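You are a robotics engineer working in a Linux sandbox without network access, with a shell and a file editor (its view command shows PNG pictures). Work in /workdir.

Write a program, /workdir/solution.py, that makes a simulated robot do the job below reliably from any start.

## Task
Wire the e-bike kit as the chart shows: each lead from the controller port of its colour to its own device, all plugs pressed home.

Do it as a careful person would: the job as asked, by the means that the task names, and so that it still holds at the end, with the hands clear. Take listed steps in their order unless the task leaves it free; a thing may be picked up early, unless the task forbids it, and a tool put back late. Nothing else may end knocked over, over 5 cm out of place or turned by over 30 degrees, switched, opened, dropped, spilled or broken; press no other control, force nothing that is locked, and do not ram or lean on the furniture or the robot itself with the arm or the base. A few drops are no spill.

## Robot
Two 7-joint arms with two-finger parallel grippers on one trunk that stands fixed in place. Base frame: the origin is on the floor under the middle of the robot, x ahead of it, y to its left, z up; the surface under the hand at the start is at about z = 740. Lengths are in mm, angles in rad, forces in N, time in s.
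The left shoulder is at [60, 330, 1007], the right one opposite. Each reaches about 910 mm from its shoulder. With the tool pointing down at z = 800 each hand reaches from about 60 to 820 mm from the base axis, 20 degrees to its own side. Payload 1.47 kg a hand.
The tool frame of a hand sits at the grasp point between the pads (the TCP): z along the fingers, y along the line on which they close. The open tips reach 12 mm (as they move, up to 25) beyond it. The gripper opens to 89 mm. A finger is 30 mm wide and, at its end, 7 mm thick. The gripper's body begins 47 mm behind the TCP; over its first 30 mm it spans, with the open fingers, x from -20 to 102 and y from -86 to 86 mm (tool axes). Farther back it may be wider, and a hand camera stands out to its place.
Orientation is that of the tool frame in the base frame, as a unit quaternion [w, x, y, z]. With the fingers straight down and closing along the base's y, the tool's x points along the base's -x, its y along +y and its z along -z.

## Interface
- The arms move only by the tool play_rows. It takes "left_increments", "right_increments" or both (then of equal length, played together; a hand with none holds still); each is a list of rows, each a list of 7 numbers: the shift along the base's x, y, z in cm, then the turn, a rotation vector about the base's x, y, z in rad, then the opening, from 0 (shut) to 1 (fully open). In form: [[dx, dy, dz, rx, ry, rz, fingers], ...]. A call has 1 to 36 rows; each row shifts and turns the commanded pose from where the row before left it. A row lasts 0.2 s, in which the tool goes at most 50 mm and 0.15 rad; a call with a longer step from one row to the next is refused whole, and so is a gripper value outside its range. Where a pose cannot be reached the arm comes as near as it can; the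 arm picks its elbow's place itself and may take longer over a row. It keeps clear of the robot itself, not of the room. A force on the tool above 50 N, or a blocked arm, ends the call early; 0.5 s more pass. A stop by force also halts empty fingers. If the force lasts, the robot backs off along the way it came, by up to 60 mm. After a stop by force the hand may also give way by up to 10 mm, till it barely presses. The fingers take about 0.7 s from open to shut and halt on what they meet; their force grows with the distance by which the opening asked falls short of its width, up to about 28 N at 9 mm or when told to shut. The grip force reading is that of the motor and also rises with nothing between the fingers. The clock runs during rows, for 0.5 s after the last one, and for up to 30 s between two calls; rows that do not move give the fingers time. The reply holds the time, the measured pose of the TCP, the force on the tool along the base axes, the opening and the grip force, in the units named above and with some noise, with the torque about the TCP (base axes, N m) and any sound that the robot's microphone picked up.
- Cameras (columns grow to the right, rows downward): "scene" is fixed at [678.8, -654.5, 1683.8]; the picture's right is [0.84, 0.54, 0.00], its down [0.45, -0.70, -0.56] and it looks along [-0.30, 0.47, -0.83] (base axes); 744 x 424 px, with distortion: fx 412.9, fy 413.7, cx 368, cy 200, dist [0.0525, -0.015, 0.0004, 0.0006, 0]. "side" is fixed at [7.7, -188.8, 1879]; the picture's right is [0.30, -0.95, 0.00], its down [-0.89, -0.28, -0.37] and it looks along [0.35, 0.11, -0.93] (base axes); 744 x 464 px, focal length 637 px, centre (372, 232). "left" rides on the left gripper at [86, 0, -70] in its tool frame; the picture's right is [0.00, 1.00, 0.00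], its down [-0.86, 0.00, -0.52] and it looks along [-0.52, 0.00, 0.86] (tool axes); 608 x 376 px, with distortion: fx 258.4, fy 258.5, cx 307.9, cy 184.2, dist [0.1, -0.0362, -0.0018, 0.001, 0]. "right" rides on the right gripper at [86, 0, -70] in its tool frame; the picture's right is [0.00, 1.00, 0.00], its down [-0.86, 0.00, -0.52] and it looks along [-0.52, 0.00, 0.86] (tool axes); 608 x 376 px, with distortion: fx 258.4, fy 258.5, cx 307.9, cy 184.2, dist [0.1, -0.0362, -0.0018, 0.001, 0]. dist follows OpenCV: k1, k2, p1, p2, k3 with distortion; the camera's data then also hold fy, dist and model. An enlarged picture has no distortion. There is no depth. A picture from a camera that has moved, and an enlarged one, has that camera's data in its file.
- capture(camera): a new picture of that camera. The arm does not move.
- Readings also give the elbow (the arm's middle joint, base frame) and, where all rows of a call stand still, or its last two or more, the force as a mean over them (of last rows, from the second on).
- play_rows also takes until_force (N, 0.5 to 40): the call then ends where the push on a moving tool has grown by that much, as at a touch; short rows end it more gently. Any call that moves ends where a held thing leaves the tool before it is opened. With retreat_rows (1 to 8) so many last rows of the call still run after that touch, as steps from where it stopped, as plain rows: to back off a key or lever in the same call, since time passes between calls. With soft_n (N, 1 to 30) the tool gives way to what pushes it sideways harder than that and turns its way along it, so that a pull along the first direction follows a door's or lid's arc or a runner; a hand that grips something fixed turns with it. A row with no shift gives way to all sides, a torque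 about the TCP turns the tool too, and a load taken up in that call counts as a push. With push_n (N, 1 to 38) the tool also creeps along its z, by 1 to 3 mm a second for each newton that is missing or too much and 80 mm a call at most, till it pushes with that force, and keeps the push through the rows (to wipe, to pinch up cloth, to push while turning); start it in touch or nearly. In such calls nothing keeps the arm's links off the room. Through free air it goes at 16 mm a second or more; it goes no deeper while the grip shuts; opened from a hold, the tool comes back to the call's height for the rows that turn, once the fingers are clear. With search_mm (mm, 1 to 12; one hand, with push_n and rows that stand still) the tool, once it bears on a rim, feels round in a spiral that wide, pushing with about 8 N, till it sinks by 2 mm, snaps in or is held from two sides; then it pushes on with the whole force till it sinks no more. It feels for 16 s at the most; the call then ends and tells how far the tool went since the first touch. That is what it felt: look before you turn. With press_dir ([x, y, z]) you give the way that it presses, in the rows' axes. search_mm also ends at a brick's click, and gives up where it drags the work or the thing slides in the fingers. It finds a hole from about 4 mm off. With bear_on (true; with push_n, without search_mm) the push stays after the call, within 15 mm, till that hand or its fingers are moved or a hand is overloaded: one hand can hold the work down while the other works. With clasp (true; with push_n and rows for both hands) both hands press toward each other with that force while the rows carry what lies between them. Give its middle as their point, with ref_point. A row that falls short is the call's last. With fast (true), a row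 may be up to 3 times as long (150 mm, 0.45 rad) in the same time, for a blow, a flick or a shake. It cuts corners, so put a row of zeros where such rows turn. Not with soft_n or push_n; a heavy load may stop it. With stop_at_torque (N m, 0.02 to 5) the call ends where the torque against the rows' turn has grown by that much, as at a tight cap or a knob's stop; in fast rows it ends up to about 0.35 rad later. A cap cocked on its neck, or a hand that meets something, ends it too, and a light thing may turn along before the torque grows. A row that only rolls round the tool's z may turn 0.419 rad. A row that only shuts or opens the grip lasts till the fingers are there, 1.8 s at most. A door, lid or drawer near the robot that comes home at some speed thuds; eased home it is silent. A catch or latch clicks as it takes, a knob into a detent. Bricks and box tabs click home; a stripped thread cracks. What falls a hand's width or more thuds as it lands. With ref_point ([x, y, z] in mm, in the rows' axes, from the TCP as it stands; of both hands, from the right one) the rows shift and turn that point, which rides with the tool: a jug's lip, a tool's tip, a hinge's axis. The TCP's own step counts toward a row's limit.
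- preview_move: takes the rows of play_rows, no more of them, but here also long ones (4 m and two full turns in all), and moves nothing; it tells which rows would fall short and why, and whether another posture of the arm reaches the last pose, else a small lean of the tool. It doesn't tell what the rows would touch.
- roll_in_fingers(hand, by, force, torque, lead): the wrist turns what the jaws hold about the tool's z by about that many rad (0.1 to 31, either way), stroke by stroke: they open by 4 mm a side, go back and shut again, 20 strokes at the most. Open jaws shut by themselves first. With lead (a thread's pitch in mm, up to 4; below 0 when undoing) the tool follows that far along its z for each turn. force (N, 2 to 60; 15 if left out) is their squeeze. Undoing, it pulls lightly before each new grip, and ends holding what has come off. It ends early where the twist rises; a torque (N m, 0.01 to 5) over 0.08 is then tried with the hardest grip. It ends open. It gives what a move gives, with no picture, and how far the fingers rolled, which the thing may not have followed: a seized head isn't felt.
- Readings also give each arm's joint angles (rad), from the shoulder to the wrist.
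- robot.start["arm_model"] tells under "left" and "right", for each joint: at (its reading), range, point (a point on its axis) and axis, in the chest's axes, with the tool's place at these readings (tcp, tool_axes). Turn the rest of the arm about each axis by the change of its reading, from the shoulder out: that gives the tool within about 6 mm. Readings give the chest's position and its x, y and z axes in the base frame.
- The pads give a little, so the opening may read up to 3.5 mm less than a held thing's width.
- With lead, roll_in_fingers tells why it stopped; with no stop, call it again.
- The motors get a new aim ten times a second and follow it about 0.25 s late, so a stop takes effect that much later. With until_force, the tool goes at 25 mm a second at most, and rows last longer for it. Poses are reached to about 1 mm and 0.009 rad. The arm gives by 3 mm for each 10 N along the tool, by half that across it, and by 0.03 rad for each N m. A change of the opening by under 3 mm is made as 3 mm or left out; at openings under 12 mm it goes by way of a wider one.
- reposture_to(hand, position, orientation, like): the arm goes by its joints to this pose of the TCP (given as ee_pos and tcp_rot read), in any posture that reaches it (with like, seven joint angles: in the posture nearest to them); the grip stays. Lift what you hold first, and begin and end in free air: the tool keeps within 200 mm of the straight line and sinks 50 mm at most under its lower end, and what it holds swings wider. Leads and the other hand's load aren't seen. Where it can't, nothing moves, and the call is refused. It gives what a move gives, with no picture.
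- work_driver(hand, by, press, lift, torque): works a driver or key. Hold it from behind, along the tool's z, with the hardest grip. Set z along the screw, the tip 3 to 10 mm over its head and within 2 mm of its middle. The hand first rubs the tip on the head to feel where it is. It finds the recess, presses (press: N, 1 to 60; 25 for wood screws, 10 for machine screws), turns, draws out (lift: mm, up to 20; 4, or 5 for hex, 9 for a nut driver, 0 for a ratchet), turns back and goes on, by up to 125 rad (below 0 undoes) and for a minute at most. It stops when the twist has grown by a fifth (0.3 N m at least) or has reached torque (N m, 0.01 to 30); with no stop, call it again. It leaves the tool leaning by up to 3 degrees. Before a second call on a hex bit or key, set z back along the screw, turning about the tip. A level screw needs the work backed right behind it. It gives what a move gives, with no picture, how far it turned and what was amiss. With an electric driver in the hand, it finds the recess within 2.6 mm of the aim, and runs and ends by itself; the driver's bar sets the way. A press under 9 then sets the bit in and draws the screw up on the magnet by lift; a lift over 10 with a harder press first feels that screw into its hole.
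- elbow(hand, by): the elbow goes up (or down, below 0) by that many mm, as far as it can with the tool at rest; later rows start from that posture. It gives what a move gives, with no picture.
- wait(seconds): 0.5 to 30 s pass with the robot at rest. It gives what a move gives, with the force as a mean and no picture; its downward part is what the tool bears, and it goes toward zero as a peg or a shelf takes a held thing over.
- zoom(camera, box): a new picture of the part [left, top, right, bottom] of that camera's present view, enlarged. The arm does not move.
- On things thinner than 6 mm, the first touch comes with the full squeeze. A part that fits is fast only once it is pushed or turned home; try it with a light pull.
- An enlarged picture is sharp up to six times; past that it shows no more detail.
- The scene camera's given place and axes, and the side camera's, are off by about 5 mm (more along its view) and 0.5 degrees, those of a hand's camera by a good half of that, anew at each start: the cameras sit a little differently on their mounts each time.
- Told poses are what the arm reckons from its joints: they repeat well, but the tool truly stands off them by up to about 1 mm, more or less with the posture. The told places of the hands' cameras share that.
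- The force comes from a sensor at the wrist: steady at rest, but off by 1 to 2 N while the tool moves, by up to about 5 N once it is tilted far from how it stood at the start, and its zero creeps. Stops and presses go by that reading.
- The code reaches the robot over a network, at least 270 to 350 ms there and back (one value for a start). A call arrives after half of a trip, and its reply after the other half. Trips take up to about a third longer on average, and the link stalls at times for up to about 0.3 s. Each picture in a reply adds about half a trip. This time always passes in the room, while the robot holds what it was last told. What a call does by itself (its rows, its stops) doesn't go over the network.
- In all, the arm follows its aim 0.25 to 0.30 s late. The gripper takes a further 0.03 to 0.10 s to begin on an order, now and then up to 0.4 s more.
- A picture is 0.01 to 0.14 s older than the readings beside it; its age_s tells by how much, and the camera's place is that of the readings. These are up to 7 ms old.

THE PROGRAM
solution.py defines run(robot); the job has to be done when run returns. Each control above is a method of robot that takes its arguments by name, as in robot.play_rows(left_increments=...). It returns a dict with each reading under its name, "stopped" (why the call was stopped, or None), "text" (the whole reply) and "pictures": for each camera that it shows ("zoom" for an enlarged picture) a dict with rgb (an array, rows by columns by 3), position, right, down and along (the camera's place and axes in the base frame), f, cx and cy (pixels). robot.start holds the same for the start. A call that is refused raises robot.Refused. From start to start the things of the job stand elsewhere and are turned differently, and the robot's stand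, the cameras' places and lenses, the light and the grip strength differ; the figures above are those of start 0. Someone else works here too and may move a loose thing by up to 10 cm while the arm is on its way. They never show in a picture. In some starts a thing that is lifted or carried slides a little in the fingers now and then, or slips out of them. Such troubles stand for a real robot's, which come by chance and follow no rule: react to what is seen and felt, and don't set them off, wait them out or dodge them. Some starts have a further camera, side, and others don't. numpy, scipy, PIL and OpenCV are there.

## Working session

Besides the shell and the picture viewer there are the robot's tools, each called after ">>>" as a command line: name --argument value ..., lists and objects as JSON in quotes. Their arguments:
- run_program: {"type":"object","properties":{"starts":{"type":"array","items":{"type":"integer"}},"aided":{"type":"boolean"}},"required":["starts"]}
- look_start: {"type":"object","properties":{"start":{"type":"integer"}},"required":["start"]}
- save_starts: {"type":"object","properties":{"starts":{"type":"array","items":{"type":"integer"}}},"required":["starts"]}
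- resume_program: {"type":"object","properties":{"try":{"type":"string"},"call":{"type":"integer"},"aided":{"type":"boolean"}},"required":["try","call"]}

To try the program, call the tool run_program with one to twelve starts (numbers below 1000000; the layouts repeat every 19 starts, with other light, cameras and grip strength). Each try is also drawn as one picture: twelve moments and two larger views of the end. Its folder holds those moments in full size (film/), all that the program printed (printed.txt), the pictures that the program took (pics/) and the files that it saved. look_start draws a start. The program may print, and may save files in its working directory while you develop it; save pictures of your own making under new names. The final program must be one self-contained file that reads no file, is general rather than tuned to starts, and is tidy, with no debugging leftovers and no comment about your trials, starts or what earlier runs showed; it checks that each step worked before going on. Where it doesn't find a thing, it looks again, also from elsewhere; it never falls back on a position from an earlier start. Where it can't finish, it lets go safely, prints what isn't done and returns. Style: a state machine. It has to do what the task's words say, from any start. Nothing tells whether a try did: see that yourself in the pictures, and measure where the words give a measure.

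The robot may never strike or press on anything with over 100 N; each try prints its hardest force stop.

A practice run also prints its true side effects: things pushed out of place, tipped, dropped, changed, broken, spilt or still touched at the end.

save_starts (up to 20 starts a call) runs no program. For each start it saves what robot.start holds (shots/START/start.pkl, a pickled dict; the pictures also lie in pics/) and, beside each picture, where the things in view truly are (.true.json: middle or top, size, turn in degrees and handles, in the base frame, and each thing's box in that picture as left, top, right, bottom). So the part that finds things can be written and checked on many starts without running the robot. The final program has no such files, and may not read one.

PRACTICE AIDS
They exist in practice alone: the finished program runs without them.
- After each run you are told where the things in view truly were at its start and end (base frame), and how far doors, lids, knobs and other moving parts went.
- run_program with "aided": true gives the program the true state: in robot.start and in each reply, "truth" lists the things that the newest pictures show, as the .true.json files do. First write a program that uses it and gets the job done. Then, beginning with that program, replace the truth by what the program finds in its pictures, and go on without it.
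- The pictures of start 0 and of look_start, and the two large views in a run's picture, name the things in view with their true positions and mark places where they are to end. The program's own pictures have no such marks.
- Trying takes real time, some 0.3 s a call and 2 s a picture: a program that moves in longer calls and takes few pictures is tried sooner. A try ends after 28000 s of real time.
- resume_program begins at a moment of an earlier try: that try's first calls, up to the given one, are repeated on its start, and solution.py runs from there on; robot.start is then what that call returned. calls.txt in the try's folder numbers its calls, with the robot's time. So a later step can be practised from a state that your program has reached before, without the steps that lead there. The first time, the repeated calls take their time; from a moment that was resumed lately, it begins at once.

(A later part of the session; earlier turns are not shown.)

View /tmp/m.png

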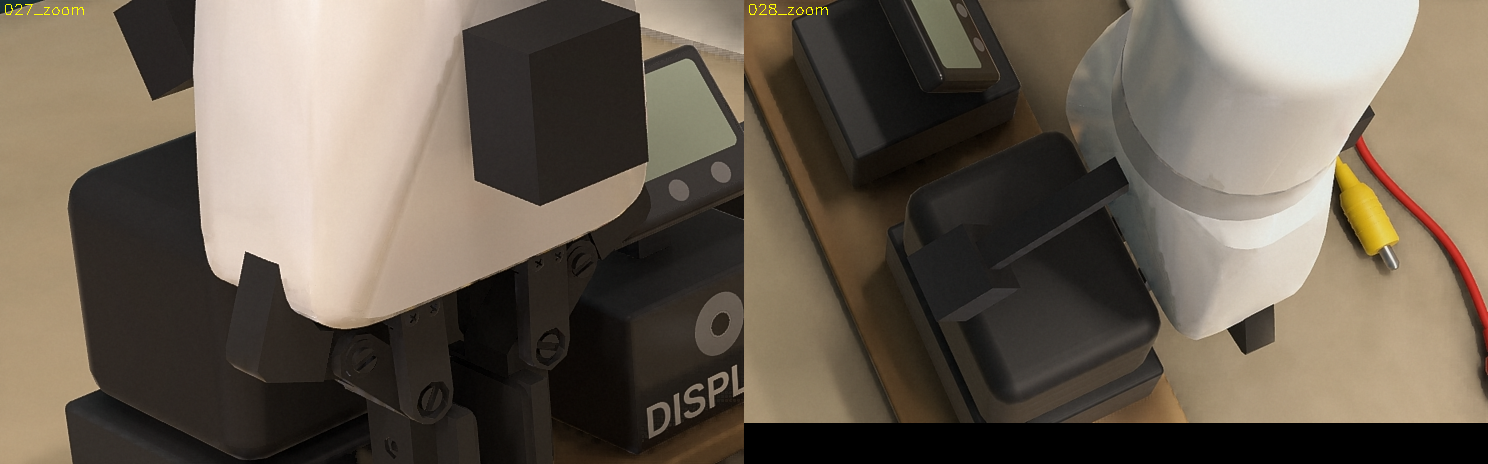

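```bash
cd /workdir; wc -l dev/*.py
```

```text
    32 dev/base.py
     7 dev/build.py
    33 dev/cam.py
    23 dev/e1.py
    31 dev/e2.py
    39 dev/e3.py
    15 dev/e4.py
    23 dev/e5.py
  1177 dev/lib.py
    15 dev/mont.py
   180 dev/p1_geom.py
   137 dev/p2_arms.py
    99 dev/p3_board.py
   203 dev/p4_leads.py
   251 dev/p5_plan.py
   307 dev/p6_job.py
    15 dev/show.py
     9 dev/showlog.py
    50 dev/t_collect.py
    21 dev/t_probe.py
    24 dev/t_reach.py
    50 dev/t_trace.py
    22 dev/viz.py
  2763 total
```

```bash
cd /workdir; cat dev/p1_geom.py dev/p2_arms.py
```

```text
"""Wires the e-bike kit: every lead from the controller port of its colour to its own device.

Lengths are in mm, angles in rad, forces in N.  A hand always points down; its yaw is the heading of the
side that carries its camera.  A plug is held with its pin towards that side.
"""
from dataclasses import dataclass, field, replace
from enum import Enum, auto
from functools import lru_cache
from itertools import product

import cv2
import numpy as np
from scipy import ndimage, optimize
from scipy.spatial.transform import Rotation

# ---------------------------------------------------------------- the kit
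CHART = {"red": "battery", "white": "headlamp", "green": "display", "orange": "horn",
         "purple": "tail lamp", "yellow": "throttle", "blue": "pedal sensor"}
COLOURS = list(CHART)
# Each port's place along the board, to the left of the controller's middle.
PORTS = {colour: 36.0 * (3 - i) for i, colour in enumerate(COLOURS)}
PORTS.update({"headlamp": 195.0, "display": 285.0, "battery": 392.0,
              "tail lamp": -180.0, "horn": -255.0, "throttle": -330.0, "pedal sensor": -405.0})
LEAD_RGB = np.array([[200, 35, 35], [235, 232, 225], [40, 160, 65], [235, 115, 25],
                     [120, 50, 165], [230, 190, 30], [35, 95, 205]], np.float32)
TABLE_RGB = np.array([165, 145, 110], np.float32)
TABLE_Z = 740.0
TABLE_DEPTH = 302.0
PLATE_OUT = 10.0
PLATE_END = 460.0
PORT_HEIGHT = 36.0
# What stands on the board, as blocks: right end, left end, how far out from the ports' faces, height.
BLOCKS = [(-PLATE_END, PLATE_END, PLATE_OUT, 8.0), (-440.0, 435.0, 0.0, 52.0), (-140.0, 140.0, 0.0, 65.0),
          (-440.0, -145.0, -5.0, 118.0), (155.0, 330.0, -10.0, 118.0), (350.0, 435.0, -2.0, 115.0)]
# A plug from its middle: the face lies ahead and the pin beyond; behind, it tapers to the cable.
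PLUG_RADIUS = 7.0
PLUG_FACE = 14.0
PLUG_TAIL = 22.0
PIN_LENGTH = 9.0
PIN_RADIUS = 2.5
CABLE_RADIUS = 2.0
CABLE_LENGTH = 350.0
PLUG_PROFILE = ([-PLUG_TAIL - 0.5, -PLUG_TAIL, -12.0, -7.7], [CABLE_RADIUS, 3.0, 4.25, PLUG_RADIUS])

# ---------------------------------------------------------------- the hands
HANDS = ("left", "right")
SIDE = {"left": 1.0, "right": -1.0}
WIDE_OPEN = 88.8
TIP_BEYOND_TCP = 25.6
WRIST_BEHIND_TCP = 247.0
WRIST_OFFSET = 76.0
MOST_ROWS = 36
SAFE_Z = TABLE_Z + 150.0
CAMERA_PLACE = np.array([86.2, 0.0, -70.1])
CAMERA_AXES = np.array([[0.0, 1.0, 0.0], [-0.8561, 0.0, -0.5168], [-0.5168, 0.0, 0.8561]])
# Outline of one wide open finger in the tool frame: ends of an edge, and a step from it into the open.
FINGER_EDGES = np.array([[[11.1, 44.4, 11.0], [-10.9, 44.4, 11.0], [0.0, 0.0, 1.0]],
                         [[-14.1, 44.4, 6.7], [-14.1, 44.4, -22.3], [-1.0, 0.0, 0.0]],
                         [[16.1, 51.5, 7.7], [16.1, 51.5, -0.3], [0.0, 1.0, 0.0]],
                         [[15.2, 47.6, 11.1], [15.2, 50.2, 11.1], [1.0, 0.0, 1.0]]])
UP = np.array([0.0, 0.0, 1.0])


def heading(angle):
    return np.array([np.cos(angle), np.sin(angle), 0.0])


def wrap(angle):
    return (angle + np.pi) % (2 * np.pi) - np.pi


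def turn(vector):
    return Rotation.from_rotvec(vector).as_matrix()


def tool_axes(yaw):
    """Orientation of a hand that points down."""
    return turn(yaw * UP) @ np.diag([1.0, -1.0, -1.0])


def sample(image, pixels):
    """Bilinear values of an image at (column, row) places; zero outside."""
    flat = np.asarray(pixels, np.float32).reshape(-1, 2)
    count = len(flat)
    columns = min(count, 1024)
    flat = np.pad(flat, ((0, -count % columns), (0, 0))).reshape(-1, columns, 2)
    values = cv2.remap(image, flat, None, cv2.INTER_LINEAR, borderMode=cv2.BORDER_CONSTANT)
    return values.reshape((-1,) + image.shape[2:])[:count].reshape(np.shape(pixels)[:-1] + image.shape[2:])


class View:
    """A picture with its camera; mount is the camera's shift and turn off its told place, in its own axes."""

    def __init__(self, picture, mount=(0.0,) * 6):
        self.picture = picture
        self.rgb = np.asarray(picture["rgb"], np.float32)
        left, _, right = np.linalg.svd(np.array([picture["right"], picture["down"], picture["along"]], float))
        told_axes, told_place = left @ right, np.array(picture["position"], float)
        self.axes = turn(mount[3:]) @ told_axes
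        self.place = told_place + np.asarray(mount[:3]) @ told_axes
        self.tool_axes = told_axes.T @ CAMERA_AXES
        self.tool_place = told_place - self.tool_axes @ CAMERA_PLACE
        self.focal = np.array([picture["f"], picture.get("fy", picture["f"])], float)
        self.centre = np.array([picture["cx"], picture["cy"]], float)
        self.dist = np.array(picture.get("dist", [0.0] * 5), float)

    def from_tool(self, points):
        return self.tool_place + np.asarray(points) @ self.tool_axes.T

    def to_tool(self, points):
        return (np.asarray(points) - self.tool_place) @ self.tool_axes

    def distort(self, x, y):
        k1, k2, p1, p2, k3 = self.dist
        r2 = np.minimum(x * x + y * y, 2.6)
        gain = 1 + r2 * (k1 + r2 * (k2 + r2 * k3))
        return np.stack([x * gain + 2 * p1 * x * y + p2 * (r2 + 2 * x * x),
                         y * gain + 2 * p2 * x * y + p1 * (r2 + 2 * y * y)], -1)

    def project(self, points):
        local = (np.asarray(points, float) - self.place) @ self.axes.T
        depth = np.maximum(local[..., 2], 1.0)
        return self.centre + self.focal * self.distort(local[..., 0] / depth, local[..., 1] / depth)

    def shows(self, points, margin=2.0):
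        pixels = self.project(points)
        return np.all((pixels >= margin) & (pixels <= np.array(self.rgb.shape[1::-1]) - 1 - margin), axis=-1)

    def behind_fingers(self, points, opening):
        """Whether the hand's own fingers may hide these points."""
        eye = self.to_tool(self.place)
        rays = self.to_tool(points) - eye
        tips = TIP_BEYOND_TCP if opening < 50.0 else 12.0
        at_near_edge = eye + rays * ((17.0 - eye[0]) / np.minimum(rays[..., :1], -1e-3))
        at_far_edge = eye + rays * ((-17.0 - eye[0]) / np.minimum(rays[..., :1], -1e-3))
        return (at_near_edge[..., 2] < tips + 3.0) & (np.abs(at_far_edge[..., 1]) > opening / 2 - 3.0)


def calibrate(pictures):
    """The mount error of a hand camera, from where it sees the wide open fingers; None if it does not see them."""
    steps = np.linspace(0.0, 1.0, 8)[:, None]
    edge = np.concatenate([a + steps * (b - a) for a, b, _ in FINGER_EDGES])
    away = np.repeat(FINGER_EDGES[:, 2], len(steps), axis=0)
    along = np.repeat(FINGER_EDGES[:, 1] - FINGER_EDGES[:, 0], len(steps), axis=0)
    edge, away, along = (np.concatenate([v, v * [1, -1, 1]]) for v in (edge, away, along))
    told = View(pictures[0])
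    pixels = told.project(told.from_tool(edge))
    normal = (told.project(told.from_tool(edge + 0.01 * along)) - pixels) @ np.array([[0, 1], [-1, 0]])
    normal *= np.sign(np.sum(normal * (told.project(told.from_tool(edge + away)) - pixels), 1))[:, None]
    normal /= np.linalg.norm(normal, axis=1)[:, None]
    greys = [np.asarray(p["rgb"], np.float32).mean(2) for p in pictures]

    sideways, lengthways = np.arange(-6.3, 6.5, 0.7), np.arange(-12.0, 12.5, 1.0)
    shifts = np.stack(np.meshgrid(sideways, sideways, lengthways), -1).reshape(-1, 1, 3)
    tried = told.project(told.from_tool(edge) - shifts @ told.axes)
    bright = np.log(np.max(greys, 0) + 10.0)
    contrast = np.clip(sample(bright, tried + 1.5 * normal) - sample(bright, tried - 1.5 * normal), -0.3, 0.8)
    mount = np.append(shifts[np.argmax(contrast.sum(1)), 0], [0.0] * 3)

    def seen_at(trial):
        return View(pictures[0], trial).project(told.from_tool(edge))

    reach = np.arange(-3.5, 3.6, 0.25)
    for _ in range(3):
        pixels = seen_at(mount)
        profiles = np.stack([sample(g, pixels[:, None] + reach[:, None] * normal[:, None]) for g in greys])
        inside, outside = profiles[..., :4].mean(-1), profiles[..., -4:].mean(-1)
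        share = (profiles - inside[..., None]) / np.maximum(outside - inside, 1.0)[..., None]
        usable = (outside > 1.6 * inside + 10) & (share.max(-1) < 1.3) & (share.min(-1) > -0.3)
        if usable.any(0).mean() < 0.6:
            return None
        found = pixels + ((0.5 - np.clip(share, 0.2, 0.8)).sum(-1) * 0.25 / 0.6)[..., None] * normal
        weight = np.sqrt(1.0 / np.maximum(usable.sum(0), 1)) / 0.25

        def misfit(trial):
            gaps = np.sum((found - seen_at(trial)) * normal, -1) * weight
            return np.concatenate([gaps[usable], trial[:3] / 4.0, trial[3:] / 0.002])

        mount = optimize.least_squares(misfit, mount, loss="soft_l1", x_scale=[1, 1, 1, 0.01, 0.01, 0.01]).x
    return mount


# ---------------------------------------------------------------- moving
@dataclass(frozen=True)
class Pose:
    """A TCP place, the hand's yaw (not wrapped), and a rotation vector that leans the hand off the vertical."""
    place: np.ndarray
    yaw: float
    lean: np.ndarray = field(default_factory=lambda: np.zeros(3))

    def axes(self):
        return turn(self.lean) @ tool_axes(self.yaw)

    def shifted(self, by):
        return Pose(self.place + by, self.yaw, self.lean)

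    def at_height(self, z):
        return self.shifted((z - self.place[2]) * UP)

    def towards(self, other, share):
        return Pose(self.place + share * (other.place - self.place), self.yaw + share * (other.yaw - self.yaw),
                    self.lean + share * (other.lean - self.lean))


class Arms:
    """Both arms: their latest readings, moves through poses, the grippers and the hand cameras."""

    def __init__(self, robot):
        self.robot = robot
        self.reply = robot.start
        self.sounds = []
        self.opening = {hand: WIDE_OPEN for hand in HANDS}
        self.mount = {hand: np.zeros(6) for hand in HANDS}
        model, chest = robot.start["arm_model"], np.array(robot.start["chest position"], float)
        self.shoulder = {hand: chest + model[hand]["point"][0] for hand in HANDS}
        self.wrist_sense = {hand: np.sign(model[hand]["axis"][6][2]) for hand in HANDS}

    def bearing(self, hand, place):
        """The yaw at which the wrist is in the middle of its range."""
        offset = place - self.shoulder[hand]
        return np.arctan2(offset[1], offset[0])

    def fitted(self, hand, pose):
        """The same pose, with its yaw counted from the middle of the wrist's range."""
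        middle = self.bearing(hand, pose.place)
        return Pose(pose.place, middle + wrap(pose.yaw - middle), pose.lean)

    def pose(self, hand):
        w, x, y, z = self.reply[f"{hand}_tcp_rot"]
        axes, place = Rotation.from_quat([x, y, z, w]).as_matrix(), np.array(self.reply[f"{hand}_ee_pos"], float)
        across = np.cross(-UP, axes[:, 2])
        lean = across / np.sinc(np.arccos(np.clip(-axes[2, 2], -1.0, 1.0)) / np.pi)
        ahead = turn(-lean) @ axes[:, 0]
        rough = self.bearing(hand, place) + self.wrist_sense[hand] * self.reply[f"{hand}_joint angles"][6]
        return Pose(place, rough + wrap(np.arctan2(ahead[1], ahead[0]) - rough), lean)

    def width(self, hand):
        return float(self.reply[f"{hand}_grip_width"])

    def strain(self, hand, pose):
        """0 for a pose that the arm takes with ease, rising to 1 at the edge of what it can take."""
        wrist = pose.place - WRIST_BEHIND_TCP * pose.axes()[:, 2] - self.shoulder[hand]
        out = np.hypot(wrist[0], wrist[1])
        stretch = np.hypot(out - WRIST_OFFSET, wrist[2])
        twist = abs(wrap(pose.yaw - self.bearing(hand, pose.place)))
        return max(0.0, (stretch - 520.0) / 118.0, (280.0 - out) / 88.0, (twist - 2.1) / 0.7)

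    def route(self, hand, poses):
        """The poses, with a detour wherever the straight way would pass too near the arm's own foot."""
        way = [self.pose(hand)]
        for goal in poses:
            start, leg = (way[-1].place - self.shoulder[hand])[:2], (goal.place - way[-1].place)[:2]
            share = -start @ leg / max(leg @ leg, 1.0)
            nearest = start + share * leg
            if 0.05 < share < 0.95 and np.linalg.norm(nearest) < 240.0:
                push = nearest * (270.0 / max(np.linalg.norm(nearest), 1.0) - 1.0)
                way.append(way[-1].towards(goal, share).shifted(np.append(push, 0.0)))
            way.append(goal)
        return way[1:]

    def rows(self, hand, poses, step=45.0, swing=0.13):
        rows, last = [], self.pose(hand)
        for goal in self.route(hand, poses):
            angle = abs(goal.yaw - last.yaw) + np.linalg.norm(goal.lean - last.lean)
            count = int(np.ceil(max(np.linalg.norm(goal.place - last.place) / step, angle / swing, 1.0)))
            way = [last.towards(goal, k / count) for k in range(count + 1)]
            for a, b in zip(way, way[1:]):
                rotation = Rotation.from_matrix(b.axes() @ a.axes().T).as_rotvec()
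                rows.append([*(b.place - a.place) / 10.0, *rotation, self.opening[hand] / WIDE_OPEN])
            last = goal
        return [[float(v) for v in row] for row in rows]

    def play(self, hand, rows, **limits):
        """Plays any number of rows; False if the robot stopped early."""
        for first in range(0, len(rows), MOST_ROWS):
            self.reply = self.robot.play_rows(**{f"{hand}_increments": rows[first:first + MOST_ROWS]}, **limits)
            if self.reply.get("heard"):
                self.sounds.append(str(self.reply["heard"]))
            if self.reply["stopped"]:
                return False
        return True

    def move(self, hand, *poses, step=45.0, **limits):
        """Moves through the poses; False if the robot stopped early or the hand is not at the last one."""
        went = self.play(hand, self.rows(hand, poses, step), **limits)
        return went and self.miss(hand, poses[-1]) < 12.0

    def miss(self, hand, pose):
        """How far the hand is off a pose, a turn counted as it shows at the tip of a held plug."""
        now = self.pose(hand)
        angle = Rotation.from_matrix(now.axes() @ pose.axes().T).magnitude()
        return np.linalg.norm(now.place - pose.place) + 35.0 * angle

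    def reaches(self, hand, poses):
        rows = self.rows(hand, poses, step=1000.0, swing=1.2)
        try:
            return "every row is in reach" in self.robot.preview_move(**{f"{hand}_increments": rows})["text"]
        except self.robot.Refused:
            return False

    def grip(self, hand, opening):
        self.opening[hand] = opening
        self.play(hand, [[0.0] * 6 + [opening / WIDE_OPEN]])
        return self.width(hand)

    def travel(self, hand, pose, opening):
        """Takes an empty hand to a pose at a safe height, going straight up first."""
        here, goal = self.pose(hand), self.fitted(hand, pose)
        if here.place[2] < SAFE_Z - 5.0 and not self.move(hand, here.at_height(SAFE_Z)):
            return False
        self.opening[hand] = opening
        return self.move(hand, goal, goal)

    def look(self, hand, box=None):
        if box is None:
            return View(self.robot.capture(camera=hand)["pictures"][hand], self.mount[hand])
        return View(self.robot.zoom(camera=hand, box=box)["pictures"]["zoom"], self.mount[hand])
```

```bash
cd /workdir; cat dev/p5_plan.py
```

```text
# ---------------------------------------------------------------- planning
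FLOAT = 0.7  # the gap kept between the fingertips and the table
GRIP_BEHIND = 5.0  # the TCP behind a plug's middle, so that its face stands clear of the pads
CARRY_HEIGHT = 62.0
LINE_UP = PLUG_FACE + PIN_LENGTH + 8.0  # a plug's middle out from its port's face before the push


@lru_cache(maxsize=None)
def hand_outline(opening):
    """Points on the outside of a hand, in its tool frame."""
    points = []
    for up in np.arange(0.0, 141.0, 4.0):
        deep = np.interp(up, [0, 4, 45, 50, 68, 72, 100], [11, 16, 16, 10, 10, 20, 32])
        wide = opening / 2 + np.interp(up, [0, 11, 12, 37, 45, 68, 80, 90], [7, 7, 14, 14, 16, 52, 52, 44])
        points += [(x, y, up) for x in (-deep, 0.0, deep) for y in (-wide, 0.0, wide)]
    points += product((-56.0, -44.0), (-28.0, 0.0, 28.0), (103.0, 115.0, 140.0))
    points += product((70.0, 92.0, 114.0), (-25.0, 0.0, 25.0), (93.0, 105.0, 120.0))
    points += product((40.0, 55.0), (-12.0, 12.0), (112.0, 125.0))
    return np.array(points) * [1, 1, -1] + TIP_BEYOND_TCP * UP


def lowest_point(pose, opening):
    """The height over the table of the hand's lowest point."""
    return pose.place[2] + (hand_outline(opening) @ pose.axes()[2]).min() - TABLE_Z


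def patch(place, yaw, along, across):
    """Points 2 mm apart over a rectangle on the table, given by its ranges along and across a heading."""
    grid = np.stack(np.meshgrid(np.arange(*along, 2.0), np.arange(*across, 2.0)), -1).reshape(-1, 2)
    return place + grid @ [heading(yaw), heading(yaw + np.pi / 2)]


@dataclass(frozen=True)
class Grasp:
    """A way to take a lead: by its plug, or by its cable so far from the plug."""
    hand: str
    plug: Plug
    on_cable: float
    spot: np.ndarray
    yaw: float
    opening: float
    roll: float = 0.0
    pitch: float = 0.0
    port: str = None  # where the plug goes; None if it is only to be laid elsewhere

    def pose(self):
        """The hand just off the table, with the spot between its pads."""
        lean = self.roll * heading(self.yaw) + self.pitch * heading(self.yaw + np.pi / 2)
        pose = Pose(self.spot, self.yaw, lean)
        bite = np.array([10.0 * np.sign(self.pitch), 0.0, TIP_BEYOND_TCP - (self.spot[2] - TABLE_Z) + FLOAT])
        pose = pose.shifted(-pose.axes() @ bite)
        down = pose.axes()[:, 2]
        return pose.shifted(down * (FLOAT - lowest_point(pose, self.opening)) / down[2])

    def for_plug(self, plug):
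        """The same grasp by the plug, where that is now seen."""
        yaw = plug.yaw if np.cos(self.yaw - plug.yaw) > 0.0 else plug.yaw + np.pi
        return replace(self, plug=plug, spot=plug.place - GRIP_BEHIND * heading(plug.yaw), yaw=yaw)


class Planner:
    """Chooses what to take next, how to take it and where to bring it."""

    def __init__(self, arms, boards):
        self.arms, self.boards, self.board = arms, boards, boards["right"]
        self.seated = set()
        self.loose = {}
        self.overview = None
        self.failures = []

    def open_ports(self, colour):
        return [port for port in (colour, CHART[colour]) if port not in self.seated]

    def anchor(self, colour):
        """Where the cable leaves the lead's seated plug, if one of the two is seated."""
        ports = {colour, CHART[colour]} & self.seated
        return self.board.point(PORTS[ports.pop()], PLUG_FACE + PLUG_TAIL, PORT_HEIGHT) if ports else None

    def clearance(self, pose, opening):
        """How far the hand stays off the kit and its seated plugs."""
        blocks = BLOCKS + [(PORTS[port] - PLUG_RADIUS, PORTS[port] + PLUG_RADIUS, 40.0, PORT_HEIGHT + PLUG_RADIUS)
                           for port in self.seated]
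        right, left, out, top = np.array(blocks).T[..., None]
        u, d, h = self.board.local(pose.place + hand_outline(opening) @ pose.axes().T)
        return np.maximum(np.maximum(right - u, u - left), np.maximum(d - out, h - top)).min()

    def effort(self, grasp):
        """What a grasp costs for the arm and by the kit's nearness; infinite if it is not possible."""
        pose = grasp.pose()
        strain = max(self.arms.strain(grasp.hand, p) for p in (pose, pose.at_height(SAFE_Z)))
        if strain > 1.0:
            return np.inf
        clearance = self.clearance(pose, grasp.opening)
        if clearance < 3.0:
            return np.inf
        return 0.5 * strain + 2.0 / clearance + 3.0 * abs(grasp.roll) + abs(grasp.pitch) + 6.0 / grasp.opening

    def clutter(self, grasp):
        """What a grasp costs by the other leads under the fingers and by failures at the same spot."""
        wide = grasp.opening / 2 + 9.0
        under = patch(grasp.spot, grasp.yaw, (-18.0, 18.1), (-wide, wide))
        area = 4.0 * np.sum(self.overview.others(grasp.plug.colour, under) > 0.4)
        for other in (p for plugs in self.loose.values() for p in plugs if p is not grasp.plug):
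            body = other.place + np.linspace(-12.0, 14.0, 5)[:, None] * heading(other.yaw)
            if np.linalg.norm((under[:, None] - body)[..., :2], axis=-1).min() < 5.0:
                area += 900.0
        failed = sum(np.linalg.norm((grasp.spot - spot)[:2]) < 15.0 for spot in self.failures)
        return area / (40.0 if grasp.on_cable else 300.0) + 1.5 * failed

    def seat_pose(self, hand, port, held, out, aside=0.0, above=0.0):
        """The hand's pose with the plug that it holds at held (tool frame) in line with a port, so far out from it."""
        board = self.boards[hand]
        target = board.point(PORTS[port] + aside, out, PORT_HEIGHT + above)
        outward = np.sign((board.port(port) - self.arms.shoulder[hand]) @ heading(board.yaw + np.pi / 2))
        for roll in np.arange(0.0, 0.31, 0.05):
            pose = Pose(target, board.yaw, outward * roll * heading(board.yaw))
            home = pose.shifted(board.port(port) - target - pose.axes() @ held)
            if self.arms.strain(hand, home) < 0.9:
                break
        return pose.shifted(-pose.axes() @ held)

    def port_effort(self, hand, port):
        pose = self.seat_pose(hand, port, np.array([GRIP_BEHIND, 0.0, 19.0]), PLUG_FACE)
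        strain = self.arms.strain(hand, pose)
        return np.inf if strain > 1.0 else 0.5 * strain + 6.0 * np.linalg.norm(pose.lean)

    def plug_grasps(self, plug, backwards=False):
        blank = Grasp("", plug, 0.0, plug.place, plug.yaw + np.pi * backwards, 0.0).for_plug(plug)
        shapes = [(26.0, 0.0), (21.0, 0.0), (21.0, 0.08), (21.0, -0.08), (20.0, 0.15), (20.0, -0.15)]
        return [replace(blank, hand=hand, opening=opening, roll=roll) for hand in HANDS for opening, roll in shapes]

    def cable_grasps(self, plug):
        tail = plug.place - PLUG_TAIL * heading(plug.yaw)
        trail = follow_cable(self.overview, plug.colour, tail, plug.yaw + np.pi, 240.0)
        grasps = []
        for i in range(2, len(trail) - 2):
            if None not in trail[i - 2:i + 3]:
                chord = trail[i - 2][0] - trail[i + 2][0]
                spot = np.append(trail[i][0][:2], TABLE_Z + CABLE_RADIUS)
                for hand, flip, skew, pitch in product(HANDS, (0.0, np.pi), (0.0, 0.35, -0.35), (0.0, 0.3, -0.3)):
                    grasp = Grasp(hand, plug, PLUG_TAIL + (i + 1) * CABLE_STEP, spot,
                                  np.arctan2(chord[1], chord[0]) + flip + skew, 20.0, pitch=pitch)
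                    grasps.append((2.0 * abs(skew) + grasp.on_cable / 60.0, grasp))
        return grasps

    def ways_to_wire(self, plug):
        """Grasps that bring this plug straight into a port, with their costs."""
        if plug.covered:
            return []
        ports, partners = self.open_ports(plug.colour), [p for p in self.loose[plug.colour] if p is not plug]
        ways = []
        for port in ports:
            cost = 0.0
            if len(ports) == 2 and partners:
                other_port = ports[1 - ports.index(port)]
                lies = self.board.local(plug.place)[0] - self.board.local(partners[0].place)[0]
                doubled = 1.0 - np.linalg.norm(self.board.port(port) - partners[0].place) / 400.0
                cost = 2.0 * (lies * (PORTS[port] - PORTS[other_port]) < 0.0) + 1.5 * max(doubled, 0.0)
            reach = {hand: self.port_effort(hand, port) for hand in HANDS}
            ways += [(cost + reach[g.hand] + self.effort(g), replace(g, port=port)) for g in self.plug_grasps(plug)]
        ways = [(cost, grasp, self.clutter(grasp)) for cost, grasp in ways if cost < np.inf]
        return [(cost + clutter, grasp) for cost, grasp, clutter in ways if clutter < 2.9]

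    def ways_to_shift(self, plug):
        """Grasps that serve to lay this plug elsewhere, with their costs."""
        ways = self.cable_grasps(plug)
        if not plug.covered:
            ways += [(0.0, grasp) for back in (False, True) for grasp in self.plug_grasps(plug, back)]
        rated = []
        for cost, grasp in sorted(ways, key=lambda way: way[0]):
            if len(rated) > 8 and cost > sorted(total for total, _ in rated)[8]:
                break
            cost += self.effort(grasp)
            if cost < np.inf:
                rated.append((cost + self.clutter(grasp), grasp))
        return rated

    def burying(self, colour):
        """How badly this lead, once wired, would lie on the loose plugs of the others."""
        ends = np.array([PORTS[colour], PORTS[CHART[colour]]])
        half = np.ptp(ends) / 2
        bulge = np.sqrt(2 * (CABLE_LENGTH / np.pi) ** 2 - half ** 2) + PLUG_FACE + PLUG_TAIL
        cost = 0.0
        for plug in (p for other, plugs in self.loose.items() if other != colour for p in plugs):
            u, d, _ = self.board.local(plug.place)
            cost += np.clip(5.0 - 4.0 * (abs((u - ends.mean()) / (half + 15.0)) ** 3 + (d / (bulge + 15.0)) ** 3) ** (1 / 3),
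                            0.0, 1.0)
        return cost

    def next_grasps(self):
        """Grasps worth trying, the best first: a lead that is begun is finished before the next."""
        leads = []
        for colour, plugs in self.loose.items():
            if plugs:
                ways = [way for plug in plugs for way in self.ways_to_wire(plug)]
                begun = len(self.open_ports(colour)) == 1
                failed = sum(np.linalg.norm(spot - plug.place) < 60.0 for spot in self.failures for plug in plugs)
                cost = -20.0 if begun else self.burying(colour) + 0.3 * min([c for c, _ in ways] + [4.0])
                leads.append((cost + 25.0 * (failed > 3) + 5.0 * (not begun and len(plugs) < 2), colour, ways))
        for _, colour, ways in sorted(leads, key=lambda lead: lead[0]):
            yield from (grasp for _, grasp in sorted(ways, key=lambda way: way[0])[:6])
            ways = [way for plug in self.loose[colour] for way in self.ways_to_shift(plug)]
            yield from (grasp for _, grasp in sorted(ways, key=lambda way: way[0])[:6])

    def carry_way(self, grasp, pose, held):
        """From the table up, clear of the kit, along the front of it and down before the port."""
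        hand, outward = grasp.hand, -heading(self.board.yaw)
        lifted = pose.shifted((CARRY_HEIGHT - PLUG_RADIUS) * UP)
        clear = lifted.shifted(max(0.0, 95.0 - self.board.local(pose.place)[1]) * outward)
        lane = 150.0 if self.anchor(grasp.plug.colour) is None else 85.0
        way = [self.seat_pose(hand, grasp.port, held, out, above=CARRY_HEIGHT - PORT_HEIGHT) for out in (lane, LINE_UP)]
        return [lifted, clear] + way + [self.seat_pose(hand, grasp.port, held, LINE_UP)]

    def laying_poses(self, grasp):
        """Hand poses at the table that would leave the plug free and fit to be taken, the best first."""
        plug, anchor = grasp.plug, self.anchor(grasp.plug.colour)
        ports, (u, _, h) = self.open_ports(plug.colour), self.board.local(grasp.spot)
        ideal = min((self.board.point(PORTS[port], 160.0, PLUG_RADIUS) for port in ports),
                    key=lambda place: np.linalg.norm(place - plug.place))
        leash = np.linalg.norm((plug.place - grasp.spot)[:2])
        swings = [0.0] if grasp.on_cable else [wrap(yaw - plug.yaw) for yaw in self.board.yaw + np.radians([-80, 0, 80])]
        options = []
        for aside, out, swing in product(np.arange(-210.0, 211.0, 35.0), np.arange(110.0, 261.0, 30.0), swings):
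            spot = self.board.point(u + aside, out, h)
            moved = spot - grasp.spot
            if anchor is not None and np.linalg.norm(spot - anchor) > CABLE_LENGTH - 30.0 - grasp.on_cable:
                continue
            if grasp.on_cable:
                trailing = plug.place - spot
                yaw = np.arctan2(trailing[1], trailing[0])
                place = spot + leash * heading(yaw) + (PLUG_RADIUS - h) * UP
                if np.linalg.norm(trailing) < leash + 45.0:
                    continue
            else:
                yaw = plug.yaw + swing
                place = spot + GRIP_BEHIND * heading(yaw)
            cost = np.linalg.norm(moved) / 400.0 + np.linalg.norm(place - ideal) / 300.0 + 0.2 * abs(swing)
            cost += max(0.0, 110.0 - self.board.local(place)[1]) / 25.0 + max(0.0, out - 220.0) / 60.0
            options.append((cost, replace(grasp, spot=spot, yaw=grasp.yaw + swing), Plug(plug.colour, place, yaw, 1.0)))
        rated = []
        for cost, laying, laid in sorted(options, key=lambda option: option[0])[:80]:
            around = np.concatenate([patch(laid.place, laid.yaw, (-32.0, 34.0), (-28.0, 29.0)),
                                     patch(laying.spot, laying.yaw, (-18.0, 18.1), (-20.0, 21.0))])
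            cost += self.effort(laying) + np.sum(self.overview.others(plug.colour, around) > 0.4) / 40.0
            takers = [g for g in self.plug_grasps(laid) if g.opening > 25.0]
            cost += min([3.0] + [self.effort(g) + self.port_effort(g.hand, port) for g in takers for port in ports])
            if cost < np.inf:
                rated.append((cost, laying.pose()))
        return [pose for _, pose in sorted(rated, key=lambda pair: pair[0])[:5]]
```

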